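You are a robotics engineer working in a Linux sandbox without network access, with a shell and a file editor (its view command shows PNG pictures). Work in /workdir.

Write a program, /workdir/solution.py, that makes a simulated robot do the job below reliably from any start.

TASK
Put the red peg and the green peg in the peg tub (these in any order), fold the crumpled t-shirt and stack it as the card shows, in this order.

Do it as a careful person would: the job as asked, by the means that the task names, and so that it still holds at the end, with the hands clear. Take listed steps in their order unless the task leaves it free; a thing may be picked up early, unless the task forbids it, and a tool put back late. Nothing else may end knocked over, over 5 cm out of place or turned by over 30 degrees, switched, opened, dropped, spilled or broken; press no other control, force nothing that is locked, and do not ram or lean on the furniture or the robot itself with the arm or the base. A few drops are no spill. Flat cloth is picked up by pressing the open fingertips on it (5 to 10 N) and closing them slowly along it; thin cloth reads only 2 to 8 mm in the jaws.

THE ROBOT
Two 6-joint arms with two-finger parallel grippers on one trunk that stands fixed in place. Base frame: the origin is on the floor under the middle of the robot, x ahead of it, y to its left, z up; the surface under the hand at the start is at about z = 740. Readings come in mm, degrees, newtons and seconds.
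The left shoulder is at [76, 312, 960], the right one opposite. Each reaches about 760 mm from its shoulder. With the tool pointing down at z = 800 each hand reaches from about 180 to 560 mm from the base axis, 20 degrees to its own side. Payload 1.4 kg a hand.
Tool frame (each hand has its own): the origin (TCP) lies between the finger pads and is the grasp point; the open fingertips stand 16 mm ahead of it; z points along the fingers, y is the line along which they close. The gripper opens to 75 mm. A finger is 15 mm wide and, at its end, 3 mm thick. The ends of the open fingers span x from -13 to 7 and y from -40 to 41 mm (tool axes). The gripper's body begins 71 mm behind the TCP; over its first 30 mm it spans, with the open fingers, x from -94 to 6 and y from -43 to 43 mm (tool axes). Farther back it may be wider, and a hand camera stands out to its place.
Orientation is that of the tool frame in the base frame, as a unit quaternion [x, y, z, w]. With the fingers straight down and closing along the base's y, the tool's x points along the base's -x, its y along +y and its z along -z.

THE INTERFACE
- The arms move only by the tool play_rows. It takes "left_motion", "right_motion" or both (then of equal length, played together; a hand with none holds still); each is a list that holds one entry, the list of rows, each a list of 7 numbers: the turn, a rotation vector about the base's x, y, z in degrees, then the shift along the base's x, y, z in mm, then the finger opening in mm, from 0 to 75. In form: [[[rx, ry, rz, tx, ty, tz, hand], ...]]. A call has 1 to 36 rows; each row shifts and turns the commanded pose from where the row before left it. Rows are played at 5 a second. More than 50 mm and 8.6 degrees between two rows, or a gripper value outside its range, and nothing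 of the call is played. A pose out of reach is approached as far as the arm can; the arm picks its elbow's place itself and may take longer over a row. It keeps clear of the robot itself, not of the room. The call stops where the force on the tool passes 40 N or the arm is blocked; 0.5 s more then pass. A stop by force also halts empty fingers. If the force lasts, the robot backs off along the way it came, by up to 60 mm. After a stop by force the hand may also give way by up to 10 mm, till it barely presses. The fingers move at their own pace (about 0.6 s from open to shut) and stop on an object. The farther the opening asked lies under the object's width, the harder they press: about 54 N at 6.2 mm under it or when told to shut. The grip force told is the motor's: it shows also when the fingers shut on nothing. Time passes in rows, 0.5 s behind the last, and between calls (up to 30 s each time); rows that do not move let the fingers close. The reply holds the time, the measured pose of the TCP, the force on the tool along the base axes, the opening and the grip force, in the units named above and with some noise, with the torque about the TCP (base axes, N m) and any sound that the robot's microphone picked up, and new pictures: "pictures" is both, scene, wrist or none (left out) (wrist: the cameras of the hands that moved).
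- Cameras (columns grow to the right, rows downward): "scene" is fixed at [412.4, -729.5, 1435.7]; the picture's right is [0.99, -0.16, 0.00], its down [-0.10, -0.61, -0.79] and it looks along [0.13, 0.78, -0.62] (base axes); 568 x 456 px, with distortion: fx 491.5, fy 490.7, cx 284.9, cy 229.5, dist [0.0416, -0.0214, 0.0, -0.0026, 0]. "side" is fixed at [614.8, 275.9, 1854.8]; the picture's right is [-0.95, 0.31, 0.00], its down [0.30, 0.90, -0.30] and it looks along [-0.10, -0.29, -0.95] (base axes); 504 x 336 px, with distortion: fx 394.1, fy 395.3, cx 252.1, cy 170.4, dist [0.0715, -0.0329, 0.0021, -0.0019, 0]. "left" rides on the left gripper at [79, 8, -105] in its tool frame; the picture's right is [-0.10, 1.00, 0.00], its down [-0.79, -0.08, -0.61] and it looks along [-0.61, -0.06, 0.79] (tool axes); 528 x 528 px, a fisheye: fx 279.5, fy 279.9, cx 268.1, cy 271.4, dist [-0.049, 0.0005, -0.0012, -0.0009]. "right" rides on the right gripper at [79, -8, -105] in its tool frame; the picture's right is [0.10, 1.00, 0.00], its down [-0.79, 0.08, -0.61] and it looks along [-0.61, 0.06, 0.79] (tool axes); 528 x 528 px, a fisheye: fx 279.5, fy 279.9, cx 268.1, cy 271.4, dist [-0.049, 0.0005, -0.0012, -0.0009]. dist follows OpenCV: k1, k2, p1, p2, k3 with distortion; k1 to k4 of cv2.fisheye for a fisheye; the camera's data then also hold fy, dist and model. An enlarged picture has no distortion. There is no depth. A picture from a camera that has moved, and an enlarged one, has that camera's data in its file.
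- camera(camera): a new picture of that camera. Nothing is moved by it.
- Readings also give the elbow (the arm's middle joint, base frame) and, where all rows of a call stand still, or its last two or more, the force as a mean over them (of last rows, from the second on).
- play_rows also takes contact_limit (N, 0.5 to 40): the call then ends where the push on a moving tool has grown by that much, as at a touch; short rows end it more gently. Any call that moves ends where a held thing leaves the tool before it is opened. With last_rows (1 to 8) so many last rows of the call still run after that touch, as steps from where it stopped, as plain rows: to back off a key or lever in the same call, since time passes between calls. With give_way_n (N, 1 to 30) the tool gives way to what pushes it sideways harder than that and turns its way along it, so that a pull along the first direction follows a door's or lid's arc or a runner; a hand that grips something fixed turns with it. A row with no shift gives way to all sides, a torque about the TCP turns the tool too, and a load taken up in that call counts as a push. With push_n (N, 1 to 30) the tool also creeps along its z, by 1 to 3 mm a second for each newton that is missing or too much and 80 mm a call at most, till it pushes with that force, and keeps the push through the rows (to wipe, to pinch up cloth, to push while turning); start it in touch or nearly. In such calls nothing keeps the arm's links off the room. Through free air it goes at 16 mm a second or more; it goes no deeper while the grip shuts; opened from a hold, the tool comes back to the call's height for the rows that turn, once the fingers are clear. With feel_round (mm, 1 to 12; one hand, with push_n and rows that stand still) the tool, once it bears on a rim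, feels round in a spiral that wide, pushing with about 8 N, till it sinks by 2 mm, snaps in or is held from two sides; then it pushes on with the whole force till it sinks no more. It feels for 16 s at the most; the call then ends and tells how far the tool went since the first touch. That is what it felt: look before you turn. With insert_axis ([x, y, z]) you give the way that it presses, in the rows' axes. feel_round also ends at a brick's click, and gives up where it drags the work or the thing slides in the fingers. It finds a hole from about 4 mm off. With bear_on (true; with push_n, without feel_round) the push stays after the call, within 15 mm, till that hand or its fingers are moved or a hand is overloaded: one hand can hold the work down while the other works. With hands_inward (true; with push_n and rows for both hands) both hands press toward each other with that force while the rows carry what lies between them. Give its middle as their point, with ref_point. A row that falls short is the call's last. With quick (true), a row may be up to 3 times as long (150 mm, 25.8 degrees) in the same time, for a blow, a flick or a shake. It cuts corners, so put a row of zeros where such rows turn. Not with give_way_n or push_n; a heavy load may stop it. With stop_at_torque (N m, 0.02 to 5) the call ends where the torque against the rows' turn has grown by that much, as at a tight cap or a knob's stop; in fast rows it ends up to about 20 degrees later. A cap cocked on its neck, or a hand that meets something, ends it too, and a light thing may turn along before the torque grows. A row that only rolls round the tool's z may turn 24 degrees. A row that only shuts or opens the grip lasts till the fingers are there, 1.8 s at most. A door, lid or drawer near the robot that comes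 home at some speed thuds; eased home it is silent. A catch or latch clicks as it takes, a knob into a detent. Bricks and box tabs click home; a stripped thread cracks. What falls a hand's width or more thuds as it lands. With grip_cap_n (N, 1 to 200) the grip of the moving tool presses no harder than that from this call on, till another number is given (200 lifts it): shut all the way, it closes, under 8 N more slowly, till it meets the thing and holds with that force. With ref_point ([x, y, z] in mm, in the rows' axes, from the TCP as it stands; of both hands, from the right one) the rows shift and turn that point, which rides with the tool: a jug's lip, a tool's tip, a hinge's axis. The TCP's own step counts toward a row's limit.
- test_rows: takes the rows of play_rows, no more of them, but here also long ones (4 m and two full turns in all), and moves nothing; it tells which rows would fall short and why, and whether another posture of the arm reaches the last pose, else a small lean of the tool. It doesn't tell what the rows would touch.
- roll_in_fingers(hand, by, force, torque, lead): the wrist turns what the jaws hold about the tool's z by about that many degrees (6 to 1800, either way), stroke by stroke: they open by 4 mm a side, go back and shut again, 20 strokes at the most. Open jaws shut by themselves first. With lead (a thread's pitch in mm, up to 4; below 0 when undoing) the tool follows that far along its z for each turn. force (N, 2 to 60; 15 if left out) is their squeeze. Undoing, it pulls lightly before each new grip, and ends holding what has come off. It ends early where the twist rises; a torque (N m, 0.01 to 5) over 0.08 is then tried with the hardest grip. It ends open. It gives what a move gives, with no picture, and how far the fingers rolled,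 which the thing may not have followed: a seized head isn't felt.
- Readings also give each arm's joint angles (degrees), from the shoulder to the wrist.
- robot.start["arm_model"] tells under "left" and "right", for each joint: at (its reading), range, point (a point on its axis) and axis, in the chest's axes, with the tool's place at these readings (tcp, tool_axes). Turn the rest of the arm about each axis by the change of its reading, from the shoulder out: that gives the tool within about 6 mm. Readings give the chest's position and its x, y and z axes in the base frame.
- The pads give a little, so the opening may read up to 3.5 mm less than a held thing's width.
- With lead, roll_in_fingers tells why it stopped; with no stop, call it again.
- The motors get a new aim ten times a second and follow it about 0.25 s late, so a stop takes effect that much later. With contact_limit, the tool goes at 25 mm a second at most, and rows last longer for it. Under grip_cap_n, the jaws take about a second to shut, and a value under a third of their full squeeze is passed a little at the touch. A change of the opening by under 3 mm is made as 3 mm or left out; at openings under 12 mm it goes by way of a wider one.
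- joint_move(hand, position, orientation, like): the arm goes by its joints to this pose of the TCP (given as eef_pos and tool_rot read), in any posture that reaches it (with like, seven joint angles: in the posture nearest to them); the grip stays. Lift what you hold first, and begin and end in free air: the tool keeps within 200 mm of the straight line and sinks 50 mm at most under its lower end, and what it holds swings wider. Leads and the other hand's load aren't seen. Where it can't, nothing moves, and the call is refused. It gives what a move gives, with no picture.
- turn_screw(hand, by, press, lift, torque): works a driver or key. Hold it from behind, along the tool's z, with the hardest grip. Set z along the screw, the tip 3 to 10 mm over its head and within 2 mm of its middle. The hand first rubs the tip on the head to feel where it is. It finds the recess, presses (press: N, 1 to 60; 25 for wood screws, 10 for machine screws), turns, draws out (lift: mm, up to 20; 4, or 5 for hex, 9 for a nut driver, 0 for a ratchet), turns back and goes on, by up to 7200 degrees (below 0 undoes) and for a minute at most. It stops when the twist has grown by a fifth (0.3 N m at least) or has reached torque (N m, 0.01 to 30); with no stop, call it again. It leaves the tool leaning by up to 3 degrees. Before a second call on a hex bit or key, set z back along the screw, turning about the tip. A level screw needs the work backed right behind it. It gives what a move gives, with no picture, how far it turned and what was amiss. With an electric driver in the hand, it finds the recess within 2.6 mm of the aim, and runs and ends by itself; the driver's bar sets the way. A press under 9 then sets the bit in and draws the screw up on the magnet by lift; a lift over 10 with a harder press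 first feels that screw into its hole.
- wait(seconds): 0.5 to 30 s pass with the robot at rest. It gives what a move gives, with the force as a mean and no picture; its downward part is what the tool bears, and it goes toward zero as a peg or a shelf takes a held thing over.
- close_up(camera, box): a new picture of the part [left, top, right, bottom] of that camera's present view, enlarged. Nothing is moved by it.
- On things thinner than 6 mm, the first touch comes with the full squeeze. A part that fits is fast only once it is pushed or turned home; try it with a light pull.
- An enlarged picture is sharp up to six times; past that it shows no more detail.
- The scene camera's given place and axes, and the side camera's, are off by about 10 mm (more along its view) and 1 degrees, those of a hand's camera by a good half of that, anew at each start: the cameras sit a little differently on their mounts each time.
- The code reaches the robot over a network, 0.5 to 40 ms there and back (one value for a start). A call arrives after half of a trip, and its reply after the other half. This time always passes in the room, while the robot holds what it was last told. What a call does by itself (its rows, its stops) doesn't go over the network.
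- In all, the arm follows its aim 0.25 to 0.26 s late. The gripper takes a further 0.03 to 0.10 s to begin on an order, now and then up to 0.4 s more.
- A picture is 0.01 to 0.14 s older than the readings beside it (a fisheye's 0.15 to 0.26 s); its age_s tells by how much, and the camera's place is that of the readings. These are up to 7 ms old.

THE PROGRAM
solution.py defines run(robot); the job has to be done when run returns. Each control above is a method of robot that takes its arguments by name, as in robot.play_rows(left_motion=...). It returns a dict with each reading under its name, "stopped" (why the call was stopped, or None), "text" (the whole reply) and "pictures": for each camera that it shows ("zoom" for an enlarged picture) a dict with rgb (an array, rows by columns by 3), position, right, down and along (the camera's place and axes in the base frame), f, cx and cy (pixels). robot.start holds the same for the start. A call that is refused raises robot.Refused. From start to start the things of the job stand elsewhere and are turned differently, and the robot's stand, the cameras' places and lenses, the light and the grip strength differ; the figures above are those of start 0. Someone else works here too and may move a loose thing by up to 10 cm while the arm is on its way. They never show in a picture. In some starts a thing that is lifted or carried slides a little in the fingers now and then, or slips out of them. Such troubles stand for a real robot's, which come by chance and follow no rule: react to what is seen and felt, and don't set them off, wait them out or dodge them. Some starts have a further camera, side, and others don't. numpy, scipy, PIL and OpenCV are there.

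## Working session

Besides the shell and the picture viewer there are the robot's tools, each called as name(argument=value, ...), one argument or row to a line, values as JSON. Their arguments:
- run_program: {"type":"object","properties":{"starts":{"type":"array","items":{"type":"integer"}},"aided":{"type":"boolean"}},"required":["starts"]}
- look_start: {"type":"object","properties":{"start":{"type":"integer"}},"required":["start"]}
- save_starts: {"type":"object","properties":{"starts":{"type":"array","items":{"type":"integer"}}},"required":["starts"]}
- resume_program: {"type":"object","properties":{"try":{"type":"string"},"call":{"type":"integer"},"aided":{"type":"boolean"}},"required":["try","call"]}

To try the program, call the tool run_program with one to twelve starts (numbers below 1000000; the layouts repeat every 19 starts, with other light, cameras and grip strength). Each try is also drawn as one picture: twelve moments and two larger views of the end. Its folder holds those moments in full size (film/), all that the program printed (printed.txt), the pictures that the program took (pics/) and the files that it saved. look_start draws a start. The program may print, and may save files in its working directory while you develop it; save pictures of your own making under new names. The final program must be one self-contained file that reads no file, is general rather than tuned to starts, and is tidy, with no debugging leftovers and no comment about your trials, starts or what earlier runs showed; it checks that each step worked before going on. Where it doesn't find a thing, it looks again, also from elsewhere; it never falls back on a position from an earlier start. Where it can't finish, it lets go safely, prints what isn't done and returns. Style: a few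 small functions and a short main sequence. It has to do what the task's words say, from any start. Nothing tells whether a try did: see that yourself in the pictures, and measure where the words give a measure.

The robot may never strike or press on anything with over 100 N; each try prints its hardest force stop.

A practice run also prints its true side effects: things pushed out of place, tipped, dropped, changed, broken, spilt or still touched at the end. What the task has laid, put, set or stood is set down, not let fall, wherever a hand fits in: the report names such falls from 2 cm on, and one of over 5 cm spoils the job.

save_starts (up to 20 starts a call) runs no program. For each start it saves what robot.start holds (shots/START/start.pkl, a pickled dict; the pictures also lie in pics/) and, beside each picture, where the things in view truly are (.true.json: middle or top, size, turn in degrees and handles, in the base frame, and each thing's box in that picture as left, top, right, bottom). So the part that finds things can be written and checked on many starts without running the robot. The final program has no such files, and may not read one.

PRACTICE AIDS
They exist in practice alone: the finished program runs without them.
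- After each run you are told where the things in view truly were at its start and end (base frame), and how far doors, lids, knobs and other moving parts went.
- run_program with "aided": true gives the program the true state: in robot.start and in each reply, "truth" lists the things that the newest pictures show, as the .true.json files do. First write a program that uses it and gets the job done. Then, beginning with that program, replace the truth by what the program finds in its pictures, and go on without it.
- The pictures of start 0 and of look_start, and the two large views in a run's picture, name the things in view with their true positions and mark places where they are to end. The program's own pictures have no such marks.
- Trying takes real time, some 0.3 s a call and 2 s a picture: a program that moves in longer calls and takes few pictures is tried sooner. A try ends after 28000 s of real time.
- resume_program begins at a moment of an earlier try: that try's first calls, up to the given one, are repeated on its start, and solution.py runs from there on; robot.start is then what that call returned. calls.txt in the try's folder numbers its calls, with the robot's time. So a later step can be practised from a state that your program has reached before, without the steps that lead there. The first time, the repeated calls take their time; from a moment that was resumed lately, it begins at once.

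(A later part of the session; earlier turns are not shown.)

```bash
cd /workdir; cat my/kin.py my/see.py my/rig.py
```

```text
import itertools

import cv2
import numpy as np
from scipy import ndimage, optimize, stats
from scipy.spatial.transform import Rotation as Rot

TABLE = 740.0
BASE = {'left': np.array([60.0, 300.0, 960.0]), 'right': np.array([60.0, -300.0, 960.0])}
UP = np.array([0.0, 0.0, 1.0])
OPEN = 75.0
EASY_STRETCH = 502.0
TIP = np.array([0.0, 0.0, 16.0])
HAND_CORNERS = np.array([[79, 0, -121], [-94, 43, -100], [-94, -43, -100], [6, 43, -100], [6, -43, -100]])
HAND_SKIN = np.array([[x, side * y, z] for xs, y, z in (((-13, 7), 26, 0), ((-41, 7), 33, -30), ((-69, 7), 40, -60), ((-94, 6), 43, -87), ((97,), 25, -115))
                      for x in xs for side in (-1, 1)])


# ---------------------------------------------------------------- geometry of the arms

def unit(v):
    return v / np.maximum(np.linalg.norm(v, axis=-1, keepdims=True), 1e-9)


def length(v):
    return np.linalg.norm(v, axis=-1)


def heading(v):
    return np.degrees(np.arctan2(v[1], v[0]))


def way(angle):
    return np.array([np.cos(np.radians(angle)), np.sin(np.radians(angle))])


def wrap(angle):
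    return (angle + 180) % 360 - 180


def at(xy, height):
    return np.array([xy[0], xy[1], TABLE + height])


def turn(vector):
    """The matrix of a rotation vector in degrees."""
    return cv2.Rodrigues(np.radians(vector))[0]


def tool(yaw, tilt=0.0, lean=0.0):
    """Tool axes: fingers down, tipped by tilt toward the heading yaw, closing across that heading."""
    return turn(yaw * UP) @ turn([0, -tilt, 0]) @ turn([lean, 0, 0]) @ np.diag([-1.0, 1.0, -1.0])


def bearing(hand, pos):
    return heading(np.asarray(pos)[:2] - BASE[hand][:2])


def posture(hand, tip, rot):
    """The arm's angles for a pose of the fingertips (swing, shoulder, bend, pitch, lean, roll) and its stretch."""
    x, z = rot[:, 0], rot[:, 2]
    wrist = tip - 182.3 * z - 44.0 * x - BASE[hand]
    swing = np.arctan2(wrist[1], wrist[0])
    out, side = np.array([np.cos(swing), np.sin(swing), 0]), np.array([-np.sin(swing), np.cos(swing), 0])
    pitch = np.arctan2(z @ out, -z[2])
    ahead = np.cos(pitch) * out + np.sin(pitch) * UP
    far, high = wrist @ out - 20 - 74 * np.sin(pitch), wrist[2] + 74 * np.cos(pitch)
    span = np.hypot(far, high)
    bend = np.arccos(max(-1, min(1, (span ** 2 - 264 ** 2 - 252.2 ** 2) / (2 * 264 * 252.2))))
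    shoulder = np.arctan2(far, high) - np.arctan2(252.2 * np.sin(bend), 264 + 252.2 * np.cos(bend))
    return *np.degrees([swing, shoulder, bend, pitch, np.arcsin(z @ side), np.arctan2(-rot[:, 1] @ ahead, -x @ ahead)]), span


def slack(hand, tip, rot, stretch=514):
    """How far a pose of the fingertips lies inside the arm's limits (degrees; 2 mm count as one)."""
    swing, shoulder, bend, pitch, lean, roll, span = posture(hand, tip, rot)
    parts = tip + HAND_CORNERS @ rot.T
    return min(110 - abs(swing), shoulder + 60, 115 - shoulder, 143 - bend, 87 - abs(166.2 - pitch - shoulder - bend),
               75 - abs(lean), 116 - abs(roll), (stretch - span) / 2, np.max([parts[:, 0] - 176, abs(parts[:, 1]) - 450, parts[:, 2] - 925], 0).min() / 2)


def within_reach(hand, tip, rot):
    """The tool axes, rolled back and pitched no more than the arm needs to bring the fingertips to tip."""
    axis = np.r_[way(bearing(hand, tip) - 90), 0]

    def pitched(pitch):
        axes = turn(pitch * axis) @ rot
        roll = posture(hand, tip, axes)[5]
        return axes @ turn((roll - np.clip(roll, -112, 112)) * UP)

    room = lambda pitch: min(2, slack(hand, tip, pitched(pitch), EASY_STRETCH))
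    if room(0) >= 2:
        return pitched(0)
    best = max(sorted(range(-60, 131, 10), key=abs), key=room)
    for step in np.sign(best) * np.array([5, 2.5, 1.2, 0.6]):
        best -= step * (room(best - step) >= 2)
    return pitched(best)


def bent(hand, pos, rot, errors):
    """The true pose of the tool, from the pose read and its errors (turn and shift, in the arm's own plane)."""
    plane = turn(bearing(hand, pos) * UP)
    return pos + plane @ errors[3:6], turn(plane @ errors[:3]) @ rot


def crowding(tip, rot, blocks):
    """How deep the hand would stand in the things on the table."""
    parts = tip + HAND_SKIN @ rot.T
    return sum(np.minimum(8 - block.distance(parts[:, :2]), TABLE + block.size[2] + 8 - parts[:, 2]).max().clip(0) for block in blocks)


def stance(hand, tip, along, strict, blocks=(), steepest=40, leans=(0, -8, 8, -16, 16), tilt=0):
    """The cost and the turn (yaw, tilt, lean) of the easiest way to bring the fingertips to tip, closing across the heading along."""
    ahead, best = bearing(hand, tip), (np.inf, None)
    turns = itertools.product(ahead + np.arange(-110, 111, 10), range(-20, steepest + 1, 5), leans)
    for cost, *turned in sorted((strict * wrap(2 * (y - along)) ** 2 / 240 + abs(y - ahead) / 20 + abs(t - tilt) / 2 + abs(l), y, t, l) for y, t, l in turns):
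        if cost < min(best[0], 110) and slack(hand, tip - 8 * UP, tool(*turned)) >= 3:
            best = min(best, (cost + 2 * crowding(tip, tool(*turned), blocks), turned))
    return best


# ---------------------------------------------------------------- cameras

class View:
    """A picture and the pose of its camera."""

    def __init__(self, picture, hidden=None):
        self.rgb, self.place = picture['rgb'], np.array(picture['position'], float)
        self.axes = np.array([picture[k] for k in ('right', 'down', 'along')], float)
        self.focal = np.array([picture['f'], picture.get('fy', picture['f'])])
        self.centre = np.array([picture['cx'], picture['cy']])
        self.dist = np.array(picture.get('dist', np.zeros(4)))
        self.fisheye = picture.get('model') == 'fisheye'
        self.hidden = np.zeros(self.rgb.shape[:2], bool) if hidden is None else hidden

    def pixels(self, points):
        d = (points - self.place) @ self.axes.T
        r = np.hypot(d[..., 0], d[..., 1]) + 1e-9
        angle = np.arctan2(r, d[..., 2])
        t = angle if self.fisheye else np.tan(np.minimum(angle, 1.0))
        t = t * (1 + t * t * (self.dist[0] + t * t * self.dist[1]))
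        return np.where((angle < (1.04 if self.fisheye else 0.85))[..., None], d[..., :2] * (t / r)[..., None] * self.focal + self.centre, -99)

    def rays(self, pixels):
        """Directions of pixels in the camera's own axes."""
        p = (pixels - self.centre) / self.focal
        t = r = np.linalg.norm(p, axis=-1, keepdims=True)
        for _ in range(6):
            t = r / (1 + t * t * (self.dist[0] + t * t * self.dist[1]))
        angle = t if self.fisheye else np.arctan(t)
        return np.concatenate([unit(p) * np.sin(angle), np.cos(angle)], -1)

    def toward(self, xy):
        """The direction of a place on the table, in the camera's own axes."""
        return unit(at(xy, 0) - self.place) @ self.axes.T

    def above(self, grid, height=0.0):
        """The picture as seen from straight above, on a level plane, and where it shows that plane."""
        uv = self.pixels(grid.points(height)).astype(np.float32)
        return cv2.remap(self.rgb, uv, None, cv2.INTER_LINEAR), cv2.remap(np.uint8(~self.hidden), uv, None, cv2.INTER_NEAREST) > 0


class Grid:
    """Cells on the table: rows run along x, columns along y."""

    def __init__(self, low, high, cell):
        self.low, self.cell = np.array(low, float), cell
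        self.shape = tuple(np.ceil((np.array(high) - self.low) / cell).astype(int))

    def xy(self, cells):
        return self.low + np.asarray(cells) * self.cell

    def cells(self, xy):
        return (np.asarray(xy)[..., :2] - self.low) / self.cell

    def points(self, height=0.0):
        return np.dstack([self.xy(np.moveaxis(np.indices(self.shape), 0, -1)), np.full(self.shape, TABLE + height)])

    def fill(self, polygon):
        return cv2.fillPoly(np.zeros(self.shape, np.uint8), [np.int32(16 * self.cells(polygon)[:, ::-1])], 1, shift=4) > 0


def colours(rgb):
    """Masks of the colours that matter."""
    hue, sat, val = np.moveaxis(cv2.cvtColor(cv2.GaussianBlur(rgb, (0, 0), 0.7).astype(np.float32) / 255, cv2.COLOR_RGB2HSV), -1, 0)
    masks = {name: ((hue - low) % 360 < high - low) & (sat > pure) & (val > 0.1) for name, (low, high, pure) in HUES.items()}
    return {**masks, 'cloth': masks['yellow'] | masks['red'] | masks['teal'], 'grey': (sat < 0.3) | (val < 0.15), 'dark': (sat < 0.3) & (val < 0.4)}


def finger_mask(views):
    """The pixels of a hand's camera that show its own gripper: dark and colourless in every view."""
    rgb = np.array([cv2.GaussianBlur(v.rgb, (0, 0), 0.8) for v in views], float)
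    chroma = np.sort(rgb.max(-1) - rgb.min(-1), axis=0)[-2:].mean(0)
    parts, _ = ndimage.label(ndimage.binary_opening(chroma < 0.4 * np.median(chroma[120:220, 150:380])))
    return (parts > 0) & np.isin(parts, parts[344, 150:390])


def finger_tips(mask):
    """The pixels of the two fingertips."""
    tips = []
    for left in (150, 290):
        parts, _ = ndimage.label(mask[200:345, left:left + 100])
        part = np.argwhere(parts == np.bincount(parts[-1][parts[-1] > 0]).argmax())
        tips.append(part[part[:, 0] <= part[:, 0].min() + 2].mean(0)[::-1] + [left, 199])
    return np.array(tips)


def grain(view):
    """The table's grain as seen from above, and the places where a whole patch of it shows."""
    rgb, seen = view.above(MAP)
    near = length(MAP.points() - view.place) < 2.2 * (view.place[2] - TABLE)
    wood = np.float32(ndimage.minimum_filter(seen & near & (ndimage.uniform_filter(np.float32(colours(rgb)['wood']), 3) > 0.5), 7))
    grey = np.log(rgb[..., :2].sum(-1, dtype=np.float32) + 20)
    fine, broad = (cv2.GaussianBlur(grey * wood, (0, 0), s) / (cv2.GaussianBlur(wood, (0, 0), s) + 1e-6) for s in (0.9, 5))
    return (fine - broad) * wood, ndimage.uniform_filter(wood, 2 * PATCH + 1) > 0.85


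def shifts(one, other, reach, most):
    """Patches of grain that two views share: their cells in each, and how sure each direction is."""
    found, edge = [], PATCH + reach
    shared = np.argwhere((one[1] & other[1])[edge:-edge:18, edge:-edge:18]) * 18 + edge
    for r, c in shared[::1 + len(shared) // most]:
        patch = one[0][r - PATCH:r + PATCH + 1, c - PATCH:c + PATCH + 1]
        score = cv2.matchTemplate(other[0][r - edge:r + edge + 1, c - edge:c + edge + 1], patch, cv2.TM_CCOEFF_NORMED)
        i, j = np.unravel_index(score.argmax(), score.shape)
        if score[i, j] > 0.6 and 0 < i < 2 * reach and 0 < j < 2 * reach:
            s = score[i - 1:i + 2, j - 1:j + 2]
            twist = (s[0, 2] + s[2, 0] - s[0, 0] - s[2, 2]) / 4
            sharp = np.array([[2 * s[1, 1] - s[0, 1] - s[2, 1], twist], [twist, 2 * s[1, 1] - s[1, 0] - s[1, 2]]]) + 0.002 * np.eye(2)
            if np.linalg.det(sharp) > 0:
                step = np.linalg.solve(sharp, [s[2, 1] - s[0, 1], s[1, 2] - s[1, 0]]).clip(-2, 2) / 2
                found.append(((r, c), (r + i - reach + step[0], c + j - reach + step[1]), np.linalg.cholesky(sharp / np.trace(sharp))))
    return found


def mounted(hand, pose, picture, errors):
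    """The true place and axes of a hand's camera; errors: of the joints, then of the camera's mount."""
    pos, rot = bent(hand, *pose, errors)
    axes = np.array([picture[k] for k in ('right', 'down', 'along')]) @ pose[1]
    return (pos + rot @ (pose[1].T @ (picture['position'] - pose[0]) + errors[9:12]),
            axes @ (rot @ turn(errors[6:9])).T)


def soft(gaps, scale):
    """Residuals that grow ever more slowly beyond the scale, so that false matches do little harm."""
    size = length(gaps)[:, None] + 1e-9
    return (gaps / size * scale * np.sqrt(np.log1p((size / scale) ** 2))).ravel()


def calibrate(shots, hidden, tips):
    """The errors of both arms that make all shots (hand, pose, picture) agree on the table's grain, and the views."""
    hands = [shot[0] for shot in shots]
    views = [View(picture, hidden[hand]) for hand, _, picture in shots]
    spread = np.r_[ERROR_SPREAD, ERROR_SPREAD, np.tile(PLAY_SPREAD, len(shots))]

    def errors(x):
        return dict(zip(BASE, (x * spread)[:24].reshape(2, 12)))

    def cameras(x):
        play = np.pad((x * spread)[24:].reshape(-1, 6), ((0, 0), (0, 6)))
        return map(np.array, zip(*[mounted(*shot, errors(x)[shot[0]] + p) for shot, p in zip(shots, play)]))

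    def misses(x, which, rays, weights, scale):
        places, axes = cameras(x)
        d = np.einsum('npi,npij->npj', rays, axes[which])
        far = (TABLE - places[which][..., 2]) / d[..., 2]
        hits = (places[which] + d * far[..., None])[..., :2]
        out = [x, soft(np.einsum('ni,nij->nj', hits[:, 0] - hits[:, 1], weights) * (300 / far.mean(1))[:, None], scale)]
        for hand in BASE:
            k = hands.index(hand)
            place, seen = mounted(*shots[k], np.r_[np.zeros(6), errors(x)[hand][6:]])
            pos, rot = shots[k][1]
            out.append(500 * (unit(pos + FINGERTIPS @ rot.T - place) @ seen.T - views[k].rays(tips[hand])).ravel())
        return np.concatenate(out)

    x = np.zeros(len(spread))
    for reach, scales in ((22, (10, 3)), (10, (3,)), (5, (1.5,))):
        grains = [grain(view) for view in views]
        pairs = [((i, j), [views[i].toward(MAP.xy(a)), views[j].toward(MAP.xy(b))], weight)
                 for i in range(len(views)) for j in range(i) for a, b, weight in shifts(grains[i], grains[j], reach, 50)]
        for scale in scales:
            x = optimize.least_squares(misses, x, args=(*map(np.array, zip(*pairs)), scale), max_nfev=5).x
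        for view, place, axes in zip(views, *cameras(x)):
            view.place, view.axes = place, axes
        log('calib', len(pairs), round(np.median(np.abs(misses(x, *map(np.array, zip(*pairs)), 100)[len(x):])), 2))  # dev
    return errors(x), views


def chart(views):
    """The grain of the whole table, put together from several views."""
    grains = [grain(view) for view in views]
    weights = np.array([(fine != 0) / length(MAP.points() - view.place) ** 4 for view, (fine, _) in zip(views, grains)])
    whole = (weights * [fine for fine, _ in grains]).sum(0) / (weights.sum(0) + 1e-20)
    return np.float32(whole), ndimage.uniform_filter(np.float32(whole != 0), 2 * PATCH + 1) > 0.85


def locate(shot, hidden, errors, table):
    """The view of a shot, with the play of the joints taken out by matching it to the table's grain."""
    pose = lambda x: mounted(*shot, errors + np.r_[x * PLAY_SPREAD, np.zeros(6)])

    def misses(x, rays, places, weights, scale):
        place, axes = pose(x)
        d = rays @ axes
        return np.r_[x, soft(np.einsum('ni,nij->nj', (place + d * (TABLE - place[2]) / d[:, 2:])[:, :2] - places, weights), scale)]

    view, x = View(shot[2], hidden), np.zeros(6)
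    view.place, view.axes = pose(x)
    for reach, scales in ((24, (15, 5)), (7, (4, 1.5))):
        found = [(view.toward(MAP.xy(a)), MAP.xy(b), weight) for a, b, weight in shifts(grain(view), table, reach, 90)]
        for scale in scales if len(found) >= 8 else ():
            x = optimize.least_squares(misses, x, args=(*map(np.array, zip(*found)), scale), max_nfev=6).x
        view.place, view.axes = pose(x)
        log('locate', len(found), np.round(x * PLAY_SPREAD, 1), found and round(np.median(np.abs(misses(x, *map(np.array, zip(*found)), 100)[6:])), 2))  # dev
    return view


MAP = Grid((60, -800), (860, 700), 2.0)
PATCH = 16
FINGERTIPS = np.array([[3.0, -39.5, 16.0], [3.0, 39.5, 16.0]])
ERROR_SPREAD = np.array([2, 2, 2, 2, 2, 3, 0.6, 0.6, 0.6, 5, 5, 5])
PLAY_SPREAD = np.array([0.4, 0.5, 0.8, 2, 2, 2])
HUES = {'red': (-15, 15, 0.45), 'wood': (15, 35, 0.25), 'yellow': (35, 70, 0.42), 'green': (80, 165, 0.25), 'teal': (170, 206, 0.25), 'blue': (206, 240, 0.4)}


# ---------------------------------------------------------------- the two arms

def pose(xy, height, yaw, tilt=0.0, lean=0.0, grip=0.0):
    """A waypoint: the place of the fingertips, the turn of the tool and the opening."""
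    return np.array([xy[0], xy[1], TABLE + height, yaw, tilt, lean, grip], float)


def other(hand):
    return 'left' if hand == 'right' else 'right'


def motion(rows, first=0):
    """As many rows as one call takes."""
    return {hand + '_motion': [np.array(r[first:first + 36]).tolist()] for hand, r in rows.items()}


class Rig:
    """Moves the fingertips along waypoints and takes pictures whose pose is known."""

    def __init__(self, robot):
        self.robot, self.last = robot, robot.start
        self.errors = {hand: np.zeros(12) for hand in BASE}
        self.sent, self.aim, self.hidden, self.table = {}, {}, {}, None
        for hand in BASE:
            self.settle(hand, OPEN)

    def settle(self, hand, grip):
        """Takes the place where the hand is as its aim."""
        self.sent[hand] = self.read(hand)
        pos, rot = bent(hand, *self.sent[hand], self.errors[hand])
        yaw, tilt, lean = Rot.from_matrix(rot @ tool(0)).as_euler('ZYX', degrees=True)
        self.aim[hand] = np.r_[pos + rot @ TIP, bearing(hand, pos) + wrap(yaw - bearing(hand, pos)), -tilt, lean, grip]

    def read(self, hand):
        return np.array(self.last[hand + '_eef_pos']), Rot.from_quat(self.last[hand + '_tool_rot']).as_matrix()

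    def tip(self, hand):
        pos, rot = bent(hand, *self.read(hand), self.errors[hand])
        return pos + rot @ TIP

    def width(self, hand):
        return self.last[hand + '_grip_width']

    def order(self, hand, waypoint):
        """The pose that the motors must read to bring the fingertips to a waypoint."""
        tip, rot = bent(hand, waypoint[:3], tool(*waypoint[3:6]), -self.errors[hand])
        rot = within_reach(hand, tip, rot)
        return tip - rot @ TIP, rot

    def step(self, hand, pos, rot):
        return np.r_[Rot.from_matrix(rot @ self.sent[hand][1].T).as_rotvec(degrees=True), pos - self.sent[hand][0]]

    def rows(self, goals, speed, quick):
        """Rows that take the hands from their aims to the goals together."""
        limits = np.array([min(speed / 5, 120 if quick else 44), 25 if quick else 8.3])
        gaps = [goals[hand] - self.aim[hand] for hand in goals]
        count = int(np.ceil(max(1, *(length(gap[:3]) / limits[0] for gap in gaps), *(length(gap[3:6]) / limits[1] for gap in gaps))))
        rows = {hand: [] for hand in goals}
        for share in np.arange(1, count + 1) / count:
            waypoints = {hand: self.aim[hand] + share * gap for hand, gap in zip(goals, gaps)}
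            orders = {hand: self.order(hand, waypoint) for hand, waypoint in waypoints.items()}
            parts = int(np.ceil(max(1, *(length(self.step(hand, *order)[:3]) / limits[1] for hand, order in orders.items()))))
            for left in range(parts, 0, -1):
                for hand, order in orders.items():
                    step = np.round(self.step(hand, *order) / left, 1)
                    self.sent[hand] = self.sent[hand][0] + step[3:], turn(step[:3]) @ self.sent[hand][1]
                    rows[hand].append([*step, waypoints[hand][6]])
        self.aim.update({hand: goal.copy() for hand, goal in goals.items()})
        return rows

    def play(self, rows, **options):
        """Plays rows in as many calls as they need; tells whether all were played."""
        for first in range(0, len(next(iter(rows.values()))), 36):
            self.last = self.robot.play_rows(**motion(rows, first), **options)
            report(self, rows, first)  # dev
            short = bool(self.last['stopped']) or 'out of reach' in self.last['text']
            if short:
                for hand in rows:
                    self.settle(hand, rows[hand][first:first + 36][-1][6])
                return False
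        return True

    def plan(self, paths, speed, quick):
        """Rows that take each hand through its waypoints, leg by leg together."""
        paths = {hand: np.atleast_2d(path) for hand, path in paths.items()}
        legs = [self.rows({hand: path[min(i, len(path) - 1)] for hand, path in paths.items()}, pace, quick)
                for i, pace in enumerate(np.broadcast_to(speed, max(map(len, paths.values()))))]
        return {hand: [row for leg in legs for row in leg[hand]] for hand in paths}

    def go(self, paths, speed=240.0, **options):
        return self.play(self.plan(paths, speed, options.get('quick')), **options)

    def can(self, paths):
        """Whether the arms would get through their waypoints, clear of each other."""
        kept = dict(self.sent), dict(self.aim)
        rows = self.plan(paths, 600, True)
        self.sent, self.aim = kept
        text = self.robot.test_rows(**motion(rows))['text']
        log('can', text[:170])  # dev
        return 'fall short' not in text

    def grip(self, hands, opening):
        """Opens or shuts the fingers where they are."""
        for _ in range(2):
            if self.go({hand: np.r_[self.aim[hand][:6], opening] for hand in hands}):
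                return

    def let_go(self, hands, opening, height=None, rise=110):
        """Opens the fingers, after sinking straight down to a height if one is given, and lifts the hands clear."""
        if height is not None:
            self.go({hand: np.r_[self.aim[hand][:2], TABLE + height, self.aim[hand][3:]] for hand in hands}, 160)
        self.go({hand: [np.r_[self.aim[hand][:6] + (0, 0, up, 0, 0, 0), opening] for up in (1.2, 2.4, 3.6, rise)] for hand in hands}, [6.5, 6.5, 6.5, 220])

    def shot(self, hand):
        return hand, self.read(hand), self.robot.camera(camera=hand)['pictures'][hand]

    def look(self, hand):
        self.last = self.robot.wait(seconds=0.5)
        return locate(self.shot(hand), self.hidden[hand], self.errors[hand], self.table)

    def dash(self, paths):
        """A quick move of empty hands through free air."""
        return self.go(paths, 450, quick=True)

    def draw_in(self):
        """Draws both hands in toward their shoulders before they swing to the front, clear of anything beside the table."""
        self.go({hand: [pose(BASE[hand][:2] + 190 * way(angle), 260, angle, 30, grip=OPEN) for angle in (bearing(hand, self.aim[hand]), 0)] for hand in BASE})

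    def tour(self):
        """Shots of the table from many poses of both hands."""
        shots = []
        for poses in SURVEY:
            self.go({hand: np.r_[p, OPEN] for hand, p in zip(BASE, poses)})
            shots += [self.shot(hand) for hand in BASE]
        return shots

    def survey(self):
        """Views of the whole table; the first time it learns the errors of both arms from them."""
        shots = self.tour()
        if self.table is not None:
            return [locate(shot, self.hidden[shot[0]], self.errors[shot[0]], self.table) for shot in shots]
        masks = {hand: finger_mask([View(shot[2]) for shot in shots if shot[0] == hand]) for hand in BASE}
        self.hidden = {hand: ndimage.binary_dilation(mask, iterations=3) for hand, mask in masks.items()}
        self.errors, views = calibrate(shots, self.hidden, {hand: finger_tips(mask) for hand, mask in masks.items()})
        self.table = chart(views)
        return views

    def overview(self, hand):
        """A view from high above, with the other hand out of the way."""
        self.dash({other(hand): PARK[other(hand)], hand: OVERVIEW[hand]})
        return self.look(hand)


SURVEY = [((300, 260, 980, -10, 0, 0), (330, -150, 980, 20, 0, 0)),
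          ((430, 230, 920, 10, 0, 0), (430, -330, 920, -20, 0, 0)),
          ((480, 130, 940, -30, 12, 0), (440, -420, 950, -70, 0, 0)),
          ((350, 130, 930, -80, 0, 0), (480, -200, 930, 50, 8, 0)),
          ((335, 110, 1110, -140, -17, 18), (400, -400, 960, 60, 0, 0)),
          ((260, 300, 980, -30, 0, 0), (300, -215, 1090, 140, -20, -13))]
OVERVIEW = {'left': np.r_[SURVEY[-2][0], OPEN], 'right': np.r_[SURVEY[-1][1], OPEN]}
PARK = {'left': pose((235, 295), 220, -10, grip=OPEN), 'right': pose((280, -450), 220, -10, grip=OPEN)}
```

```bash
cd /workdir; cat my/shirt.py my/spread.py
```

```text
# ---------------------------------------------------------------- seeing the shirt

WORK = Grid((100, -800), (800, 400), 2.0)
HALF = np.array([(158, 0), (164, 256), (205, 250), (235, 340), (139, 397), (53, 438), (0, 420)])
YOKELESS_HALF = np.array([(152, 0), (160, 210), (245, 265), (240, 295), (150, 300), (0, 312)])
SHAPES = {'sided': (np.r_[HALF, [(-53, 438), (-95, 415), (-95, 0)]], -90),
          'yokeless': (np.r_[YOKELESS_HALF, YOKELESS_HALF[::-1] * (-1, 1)], 180),
          'diagonal': (np.r_[HALF, HALF[:3:-1] * (-1, 1), [(-205, 340), (-215, 290), (-130, 255)]], -40)}
PRINT = ((-80, 210), (80, 210), (80, 340), (-80, 340))
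CORNERS = {'sleeve': ((228, 320), (1, 0.3)), 'hem': ((158, 0), (1, -1))}


class Flat:
    """Where the shirt lies if it is flat. Its own axes: u from its middle to the left of the way it faces, v from its hem."""

    def __init__(self, x):
        self.facing = wrap(x[2])
        self.axes = np.array([way(x[2] + 90), way(x[2])])
        self.hem = x[:2] - 215 * self.axes[1]

    def place(self, uv):
        return self.hem + np.asarray(uv) @ self.axes

    def own(self, xy):
        return (xy - self.hem) @ self.axes.T


class Shirt:
    """The loose shirt as a view shows it."""

    def __init__(self, view, blocks):
        rgb, seen = view.above(WORK, 3)
        masks = colours(rgb)
        for block in blocks:
            seen &= ~ndimage.binary_dilation(block.cover(view, WORK), iterations=6)
        parts, count = ndimage.label(ndimage.binary_opening(ndimage.binary_closing(masks['cloth'] & seen, iterations=2)))
        self.mask = ndimage.binary_fill_holes(parts == np.argmax([0, *ndimage.sum(masks['yellow'], parts, range(1, count + 1))])) & (count > 0)
        self.evidence = np.where(self.mask, 1, np.where(seen & ~masks['dark'], -1, -0.3))
        self.places = WORK.xy(np.argwhere(self.mask))
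        self.area = len(self.places) * WORK.cell ** 2
        self.print = self.mask & (masks['red'] | masks['teal'])
        self.waves = (self.mask & masks['teal']).sum() * WORK.cell ** 2

    def around(self, place):
        return self.places[length(self.places - place) < 40]

    def inward(self, place):
        """The way from a place on the outline into the cloth."""
        return unit(self.around(place).mean(0) - place)

    def bluntness(self, place):
        """The share of a place's surroundings that is cloth."""
        return len(self.around(place)) * WORK.cell ** 2 / (np.pi * 40 ** 2)

    def tips(self, toward):
        """The corners of the outline, those farthest in a direction and the sharp ones first."""
        return sorted(hull(self.places), key=lambda place: 200 * self.bluntness(place) - place @ toward)

    def fit(self, shape, beyond=0):
        """The share of what lies beyond an x that doesn't match one of the shapes, and where that shape matches best."""
        outline, facing = SHAPES[shape]
        evidence = self.evidence * (WORK.points()[..., 0] > beyond)

        def overlap(x):
            flat = Flat(x)
            return evidence[WORK.fill(flat.place(outline))].sum() + self.print[WORK.fill(flat.place(PRINT))].sum()

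        flat = Flat(climb(overlap, np.r_[self.places.mean(0) - Flat(np.r_[0, 0, facing]).place(outline.mean(0) * 0.9), facing], (15, 15, 8)))
        return (WORK.fill(flat.place(outline)) != self.mask)[evidence != 0].sum() / max(1, (evidence == 1).sum()), flat

    def recognise(self):
        """The name of the shape that it lies in (None if it is none of the known ones), and where."""
        misfit, flat, shape = min(((*self.fit(shape), shape) for shape in SHAPES), key=lambda fit: fit[0])
        log('fit', shape, round(flat.facing), '%.3f' % misfit, self.waves)  # dev
        return shape if misfit < 0.215 and abs(wrap(flat.facing - SHAPES[shape][1])) < 20 else None, flat

    def corner(self, flat, part, side):
        """The place of a sleeve's end or of a corner of the hem; side is 1 where u is positive, else -1."""
        where, outward = np.array(CORNERS[part]) * (side, 1)
        gaps = length(self.places - flat.place(where))
        near = self.places[gaps < gaps.min() + 70]
        return near[(near @ (outward @ flat.axes)).argmax()]

    def sides(self, flat, vs):
        """The lowest and the highest u of the outline at each of these v."""
        own = flat.own(self.places)
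        return np.array([np.percentile(band, (0, 100)) if len(band := own[abs(own[:, 1] - v) < 4, 0]) else (0, 0) for v in vs])


# ---------------------------------------------------------------- spreading the shirt

LEFT_Y = -160.0
TWIST = {'left': (-50, 33), 'right': (-100, 100)}
SIDES = {'left': 1, 'right': -1}
TRAILS = {'left': ((-420, 540), (-690, 545), (-400, 275), (-115, 22)), 'right': ((-330, 540), (-100, 545), (-380, 275), (-650, 22))}


def see_shirt(rig, blocks, tag=''):
    view = rig.overview('right')
    snap(rig, tag, view, blocks)  # dev
    return Shirt(view, blocks)


def moved(waypoint, x=0.0, y=0.0, z=0.0, grip=None):
    return np.r_[waypoint[:3] + (x, y, z), waypoint[3:6], waypoint[6] if grip is None else grip]


def grasp_pose(hand, edge, inward, bite, opening, blocks):
    """The waypoint from which the fingers gather a bite of cloth from its edge, or None if it is out of reach."""
    xy = edge + (bite - opening / 2) * inward
    turned = stance(hand, at(xy, -4), heading(inward) + 90, 0.4, blocks, leans=(0,))[1]
    return turned and pose(xy, 0, *turned, grip=opening)


def reaches(rig, shirt, edges, blocks):
    """Whether the hands get to these places on the edge at the same time."""
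    spots = {hand: grasp_pose(hand, edge, shirt.inward(edge), 30, 40, blocks) for hand, edge in edges.items()}
    return all(spot is not None for spot in spots.values()) and rig.can({hand: [moved(spot, z=130), moved(spot, z=2)] for hand, spot in spots.items()})


def holds(rig, hands):
    return all(0.7 < rig.width(hand) < 20 for hand in hands)


def pinch(rig, spots, hover):
    """Presses the open fingertips on the cloth at these waypoints and closes them along it; tells whether all hold it."""
    log('pinch', spots)  # dev
    if not rig.dash({hand: moved(spot, z=hover) for hand, spot in spots.items()}):
        return False
    rig.go({hand: [moved(spot, z=36), moved(spot, z=2)] for hand, spot in spots.items()}, [220, 60])
    low = {hand: moved(spot, z=max(rig.tip(hand)[2] - spot[2], 0) - 11) for hand, spot in spots.items()}
    steps = ((2, None), (0.8, None), (-1.6, 0), (-0.4, 0), (0.8, 0))
    if not rig.go({hand: [moved(spot, z=by, grip=grip) for by, grip in steps] for hand, spot in low.items()}, [70, 6.5, 6.5, 6.5, 6.5]):
        rig.grip(spots, 0)
    return holds(rig, spots)


def take(rig, hands, spot_for, hover=130):
    """Pinches the cloth with each hand, biting deeper where one came up empty; spot_for gives the waypoints."""
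    empty = list(hands)
    for deeper in (0, 14, 28):
        spots = {hand: spot_for(hand, deeper) for hand in empty}
        if any(spot is None for spot in spots.values()):
            break
        pinch(rig, spots, hover)
        empty = [hand for hand in hands if not holds(rig, [hand])]
        if not empty:
            return True
        rig.let_go(empty, 40, rise=hover - 20)
    rig.let_go(hands, 40, rise=hover - 20)
    return False


def take_edges(rig, shirt, edges, blocks, bite=36, opening=46):
    return take(rig, edges, lambda hand, deeper: grasp_pose(hand, edges[hand], shirt.inward(edges[hand]), bite + deeper, min(OPEN, opening + deeper), blocks))


def carry(rig, steps, gap, speed=220, left_y=LEFT_Y):
    """Takes both hands, a gap apart, through steps (left x, height, right x, height); the tools turn with the line between them."""
    first = {hand: rig.aim[hand].copy() for hand in BASE}
    paths = {hand: [] for hand in BASE}
    for left_x, left_height, right_x, right_height in steps:
        turned = wrap(heading((left_x - right_x, gap)) - heading(first['left'] - first['right']))
        for hand, xy, height in (('left', (left_x, left_y), left_height), ('right', (right_x, left_y - gap), right_height)):
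            paths[hand].append(pose(xy, height, bearing(hand, xy) + np.clip(first[hand][3] + turned - bearing(hand, xy), *TWIST[hand])))
    return rig.go(paths, speed) and holds(rig, BASE)


def stretch(rig, heights, left_y=LEFT_Y):
    """Lifts the shirt by both hands to these heights and draws them apart till it is taut; gives the gap between them, or None."""
    gap = length(rig.aim['left'][:2] - rig.aim['right'][:2]) - 20
    rig.go({hand: moved(rig.aim[hand], z=70) for hand in BASE})
    while carry(rig, [(420, heights[0], 420, heights[1])], gap, left_y=left_y):
        lag = gap - (rig.tip('left') - rig.tip('right'))[1]
        log('stretch', round(gap), round(lag), np.round(rig.last['left_force']), np.round(rig.last['right_force']))  # dev
        if lag > 9 or gap > 480:
            return gap - 2.5 * max(lag - 6, 0)
        gap += 25


def spread_out(rig, shirt, edges, blocks):
    """Hangs the shirt from two places and lays it down toward the robot."""
    if take_edges(rig, shirt, edges, blocks):
        gap = stretch(rig, (440, 440))
        laid = gap and carry(rig, [(x, height, x, height) for x, height in ((595, 440), (570, 360), (410, 180), (258, 20))], gap)
        rig.let_go(BASE, 44, None if laid else 60)


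def string_out(rig, shirt, tips, side, blocks):
    """Hangs the shirt from the first of the tips in reach and trails it over the table, so that this tip ends up at one side and the corner farthest from it at the other."""
    tip = next((tip for tip in tips if grasp_pose('right', tip, shirt.inward(tip), 42, 60, blocks) is not None), tips[0])
    if take_edges(rig, shirt, {'right': tip}, blocks, 42, 60):
        path = [pose((340, y), height, bearing('right', (340, y))) for y, height in TRAILS[side]]
        laid = rig.go({'right': [moved(rig.aim['right'], z=140), *path]}) and holds(rig, ['right'])
        rig.let_go(['right'], 50, None if laid else 60)


def flatten(rig, blocks):
    """Spreads the shirt by its ends till it lies folded along its diagonal; gives it and the hem corner and sleeve of one side, or None."""
    trailing = None
    for count in range(LIMIT[0]):
        LIMIT[0] -= 1  # dev
        shirt = see_shirt(rig, blocks, 'look')
        shape, flat = shirt.recognise()
        one_side = {'left': shirt.corner(flat, 'hem', 1), 'right': shirt.corner(flat, 'sleeve', 1)}
        ends = {hand: shirt.tips(way(90 * side))[0] for hand, side in SIDES.items()}
        if shape == 'diagonal' and reaches(rig, shirt, one_side, blocks):
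            return shirt, one_side
        if trailing and length(ends['left'] - ends['right']) > 420 and reaches(rig, shirt, ends, blocks):
            spread_out(rig, shirt, ends, blocks)
            trailing = None
            continue
        tips, side = shirt.tips(way(90 * SIDES[trailing] if trailing else -50 - 7 * (count % 3))), 'right'
        if shape == 'yokeless' or shape == 'sided' and shirt.waves > 1000:
            tips, side = [shirt.corner(flat, 'hem', 1 if shirt.waves > 100 else -1), *tips], 'left'
        elif not trailing and shirt.area < 60000:
            tips, side = shirt.tips(way(-90)), 'left'
        string_out(rig, shirt, tips, side, blocks)
        trailing = other(side)
```

```bash
cd /workdir; cat my/fold.py my/m2.py my/dev.py
```

```text
# ---------------------------------------------------------------- folding

HALF_WIDTH = 90.0
SIDE_VIEW = pose((300, -120), 280, 10, 3, -28, OPEN)
AT_HEM = {'left': (-115, 12, 0), 'right': (-68, -6, 0)}
HEM_UP = {'left': (-120, 18, 10), 'right': (-68, -6, 0)}
AT_FOLD = {'left': (48, 8, -6), 'right': (110, 24, 0)}
RAISED = {'left': (35, 0, -16), 'right': (105, 35, 0)}
TURNING = {'left': (-10, 10, -12), 'right': (92, 28, -6)}
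ABREAST = {'left': (-50, 16, 0), 'right': (55, 33, -10)}
BACKWARD = {'left': (-58, 8, -24), 'right': (55, 2, 28)}
LAY = ((595, 400, 610, 505), (580, 360, 590, 470), (525, 305, 535, 425), (420, 185, 420, 295), (236, 52, 240, 125))
TURN_IN = ((268, 58, 285, 118), (310, 48, 335, 80), (338, 16, 368, 26))
OVER_THE_FOLD = ((155, 170), (0, 195), (-140, 110), (-198, 25))


def free_y(blocks, x):
    """How far to the left the table is free, up to an x."""
    return min(block.corners()[:, 1].min() for block in blocks if block.corners()[:, 0].min() < x)


def lay_and_fold_near_side(rig, shirt, edges, blocks):
    """Lays the shirt down with its collar to the right and turns the held side in; tells whether the rest lies flat and face down."""
    if not take_edges(rig, shirt, edges, blocks, 22, 30):
        return False
    left_y = min(-150, free_y(blocks, 700) - 35)
    gap = stretch(rig, (410, 505), left_y)
    if not (gap and carry(rig, LAY + TURN_IN, gap - SLACK, [200] * len(LAY) + [110] * len(TURN_IN), left_y)):
        rig.let_go(BASE, 40, 60)
        return False
    rig.let_go(['left'], 30)
    rig.dash({'left': SIDE_VIEW})
    view = rig.look('left')
    shirt = Shirt(view, blocks)
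    snap(rig, 'held', view, blocks)  # dev
    misfit, flat = shirt.fit('sided', 330)
    near = -np.median(shirt.sides(flat, range(260, 380, 10))[:, 0])
    log('held', flat.hem, round(flat.facing), '%.3f' % misfit, shirt.sides(flat, range(20, 420, 40)).T.astype(int).tolist(), flat.own(rig.tip('right')[:2]), round(near), round(gap), SLACK)  # dev
    rig.dash({'left': PARK['left']})
    rig.go({'right': moved(rig.aim['right'], *(np.clip(2 * (near - HALF_WIDTH), -20, 80) * flat.axes[0]), -6)}, 80)
    rig.let_go(['right'], 30)
    return misfit < 0.25 and shirt.waves < 1000


def flip(rig, edge, end, blocks):
    """Turns a flap over with the right hand, so that a place on its edge comes to lie at end."""
    if not take(rig, ['right'], lambda hand, deeper: grasp_pose(hand, edge, unit(end - edge), 22 + deeper, 30 + deeper, blocks)):
        return False
    spot, radius = rig.aim['right'], length(end - edge) / 2
    rig.go({'right': [pose(spot[:2] + share * (end - spot[:2]), max(18, height * radius), spot[3], (1 - share) * spot[4])
                      for share, height in ((0.12, 0.5 * ARC), (0.5, ARC), (0.85, 0.65 * ARC), (1, 0))]}, 150)
    rig.let_go(['right'], 30)
    return True


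def fold_far_side(rig, blocks):
    """Turns the far side in by its sleeve, and then its hem corner if that hasn't followed; gives the strip and where the shirt lay, or None."""
    shirt = see_shirt(rig, blocks, 'near')
    misfit, flat = shirt.fit('sided', 330)
    reach = shirt.sides(flat, [325])[0, 1]
    log('near', flat.hem, round(flat.facing), '%.3f' % misfit, shirt.sides(flat, range(20, 420, 40)).T.astype(int).tolist(), round(reach), ARC)  # dev
    if flip(rig, flat.place((reach, 325)), flat.place((2 * HALF_WIDTH + 14 - reach, 347)), blocks):
        shirt = see_shirt(rig, blocks, 'strip')
        u, v = flat.own(shirt.corner(flat, 'hem', 1))
        log('strip', shirt.sides(flat, range(20, 420, 40)).T.astype(int).tolist(), round(u), round(v))  # dev
        if u > HALF_WIDTH + 18:
            flip(rig, flat.place((u, v + 15)), flat.place((2 * HALF_WIDTH - 25 - u, 10)), blocks)
            shirt = see_shirt(rig, blocks, 'strip')
            log('strip', shirt.sides(flat, range(20, 420, 40)).T.astype(int).tolist())  # dev
        return shirt, flat


def take_corners(rig, shirt, back, turns, opening):
    """Takes the two corners of the folded shirt's end that points along a heading, the near one with the left hand."""
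    def spot_for(hand, deeper):
        outward = way(back + 45 * SIDES[hand])
        return pose(shirt.places[(shirt.places @ outward).argmax()] - ((opening + deeper) / 2 - 8) * outward, 0, *turns[hand], grip=opening + deeper)

    rig.dash({'left': moved(spot_for('left', 0), -10, 100, 130), 'right': moved(spot_for('right', 0), 40, 0, 150)})
    return take(rig, BASE, spot_for, 80)


def fold_in_half(rig, shirt, flat, blocks):
    """Lifts the hem, draws the strip along by it till its collar is in reach of both hands, and lays the hem on the shoulders."""
    if not take_corners(rig, shirt, flat.facing + 180, AT_HEM, 36):
        return False
    held = {hand: rig.tip(hand)[:2] for hand in BASE}
    middle = (held['left'] + held['right']) / 2
    back = unit(middle - shirt.places[abs(flat.own(shirt.places)[:, 1] - 320) < 70].mean(0))
    crease = (middle @ back) + (min(-60, free_y(blocks, 490) - 45) - middle[1]) / back[1]
    log('half', held, round(heading(back)), round(crease))  # dev
    laid = rig.go({hand: [pose(xy + 15 * back, 50, *HEM_UP[hand])] + [pose(xy + (crease + along - xy @ back) * back, height, *HEM_UP[hand]) for along, height in OVER_THE_FOLD]
                   for hand, xy in held.items()}, 140) and holds(rig, BASE)
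    rig.let_go(BASE, 34, None if laid else 60, 55)
    rig.dash({'left': PARK['left']})
    return laid


def swing(rig, steps, speed):
    """Takes both hands, as far apart as they are, through steps (middle, height, heading from the right hand to the left, the tools' turns)."""
    gap = length(rig.tip('left') - rig.tip('right'))
    return rig.go({hand: [pose(np.maximum(middle + side * gap / 2 * way(across), (185, -np.inf)), height, *turns[hand]) for middle, height, across, turns in steps]
                   for hand, side in SIDES.items()}, speed) and holds(rig, BASE)


def stack(rig, pile, blocks):
    """Hangs the folded shirt by the corners of its fold, turns it and lays it on the pile, face up and collar first."""
    shirt = see_shirt(rig, blocks, 'packet')
    log('packet', cv2.minAreaRect(np.float32(shirt.places)))  # dev
    if not take_corners(rig, shirt, 90, AT_FOLD, 52):
        return False
    start, across = (rig.aim['left'][:2] + rig.aim['right'][:2]) / 2, pile.facing + 90
    over = lambda ahead: pile.centre + ahead * pile.axes[0]
    log('stack', start, pile.centre, pile.facing)  # dev
    steps = [(start - (0, 10), 80, 180, AT_FOLD), (start - (0, 20), 260, 180, RAISED), ((start + over(140)) / 2, 290, 135, TURNING), (over(140), 285, across, ABREAST)]
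    lay = [(over(20), 185, across, ABREAST), (over(-80), 90, across, BACKWARD), (over(-102), 60, across, BACKWARD)]
    laid = swing(rig, steps + lay, [180] * 4 + [130] * 3)
    rig.let_go(BASE, 34, None if laid else 80)
    return laid

LIMIT = [12]
SLACK = (0, 15)[START // 2 % 2]
ARC = (0.7, 0.92)[START % 2]


def main(robot):
    rig = Rig(robot)
    rig.draw_in()
    views = rig.survey()
    pile = find_pile(views)
    tub, left = stow_pegs(rig, views, [pile])
    blocks = [pile, tub]
    done = 0
    while found := flatten(rig, blocks):
        strip = lay_and_fold_near_side(rig, *found, blocks) and fold_far_side(rig, blocks)
        if strip:
            done = 1 + (fold_in_half(rig, *strip, blocks) and 1 + stack(rig, pile, blocks))
            break
    rig.dash(PARK)
    snap(rig, 'end', rig.overview('left'), blocks)
    rig.dash(PARK)
    rig.dash({'right': pose((pile.centre[0] + 20, min(pile.centre[1] - 230, 0)), 300, 95, 0, 0, OPEN)})
    snap(rig, 'end', rig.look('right'), blocks)
    rig.dash(PARK)
    log(rig.last.get('truth'))
    print(left, done)


def run(robot):
    try:
        main(robot)
    except Exception:
        import traceback
        log(traceback.format_exc())
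        print('CRASH')


# ---------------------------------------------------------------- dev helpers
import os, pickle, time
np.set_printoptions(suppress=True, linewidth=200, precision=1)
T0 = time.time()
START = int(os.getcwd().split('start')[-1].split('_')[0]) if 'start' in os.getcwd() else -1
CALLS = [0]


def log(*a):
    with open('log.txt', 'a') as f:
        print(*a, file=f)


def report(rig, rows, first):
    r = rig.last
    odd = [l for l in r['text'].split('\n') if not l.startswith(('time_s', 'left_', 'right_', 'chest', 'left joints allow', 'right joints allow'))]
    log('  [%.1f|%.0f]' % (r['time_s'], time.time() - T0), *['%s %s e%s F%s w%.1f f%.0f' % (h[0], np.round(rig.tip(h)).astype(int), np.round(-rig.step(h, *rig.read(h))[[3, 4, 5, 0, 1, 2]] * -1).astype(int) if first + 36 >= len(rows[h]) else '-', np.round(r[h + '_force']).astype(int), rig.width(h), r[h + '_finger_force']) for h in rows], *odd)


def thing(r, name):
    return [t for t in r.get('truth', []) if t['name'] == name and 'centre' in t]


SEQ = [0]


def keep(tag, rig, **data):
    """Saves a state with the truth."""
    SEQ[0] += 1
    t = thing(rig.last, 'yellow t-shirt')
    if t:
        t = t[0]
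        log('##', SEQ[0], tag, 't=%.1f' % rig.last['time_s'], 'open', t['lies_open'], 'top', t['top_z'], np.array(t['own_corners'] + [t['neck']]).astype(int).tolist())
    else:
        log('##', SEQ[0], tag, 't=%.1f' % rig.last['time_s'])
    state = {k: v for k, v in vars(rig).items() if k not in ('robot', 'last', 'table', 'hidden')}
    data = {k: (vars(v) if isinstance(v, View) else v) for k, v in data.items()}
    pickle.dump(dict(tag=tag, truth=t, time=rig.last['time_s'], state=state, **data), open('k%02d_%s.pkl' % (SEQ[0], tag), 'wb'))
    if not os.path.exists('rig.pkl'):
        pickle.dump((rig.table, rig.hidden), open('rig.pkl', 'wb'))


def restore(robot, path):
    rig = Rig(robot)
    d = pickle.load(open(path, 'rb'))
    vars(rig).update(d['state'])
    rig.table, rig.hidden = pickle.load(open(os.path.dirname(path) + '/rig.pkl', 'rb'))
    return rig, d


def snap(rig, tag, view, blocks, **data):
    rig.last['truth'] = rig.robot.camera(camera='scene').get('truth', []) if AIDED[0] else []
    keep(tag, rig, view=view, blocks=[vars(b) for b in blocks], **data)


AIDED = [True]
```

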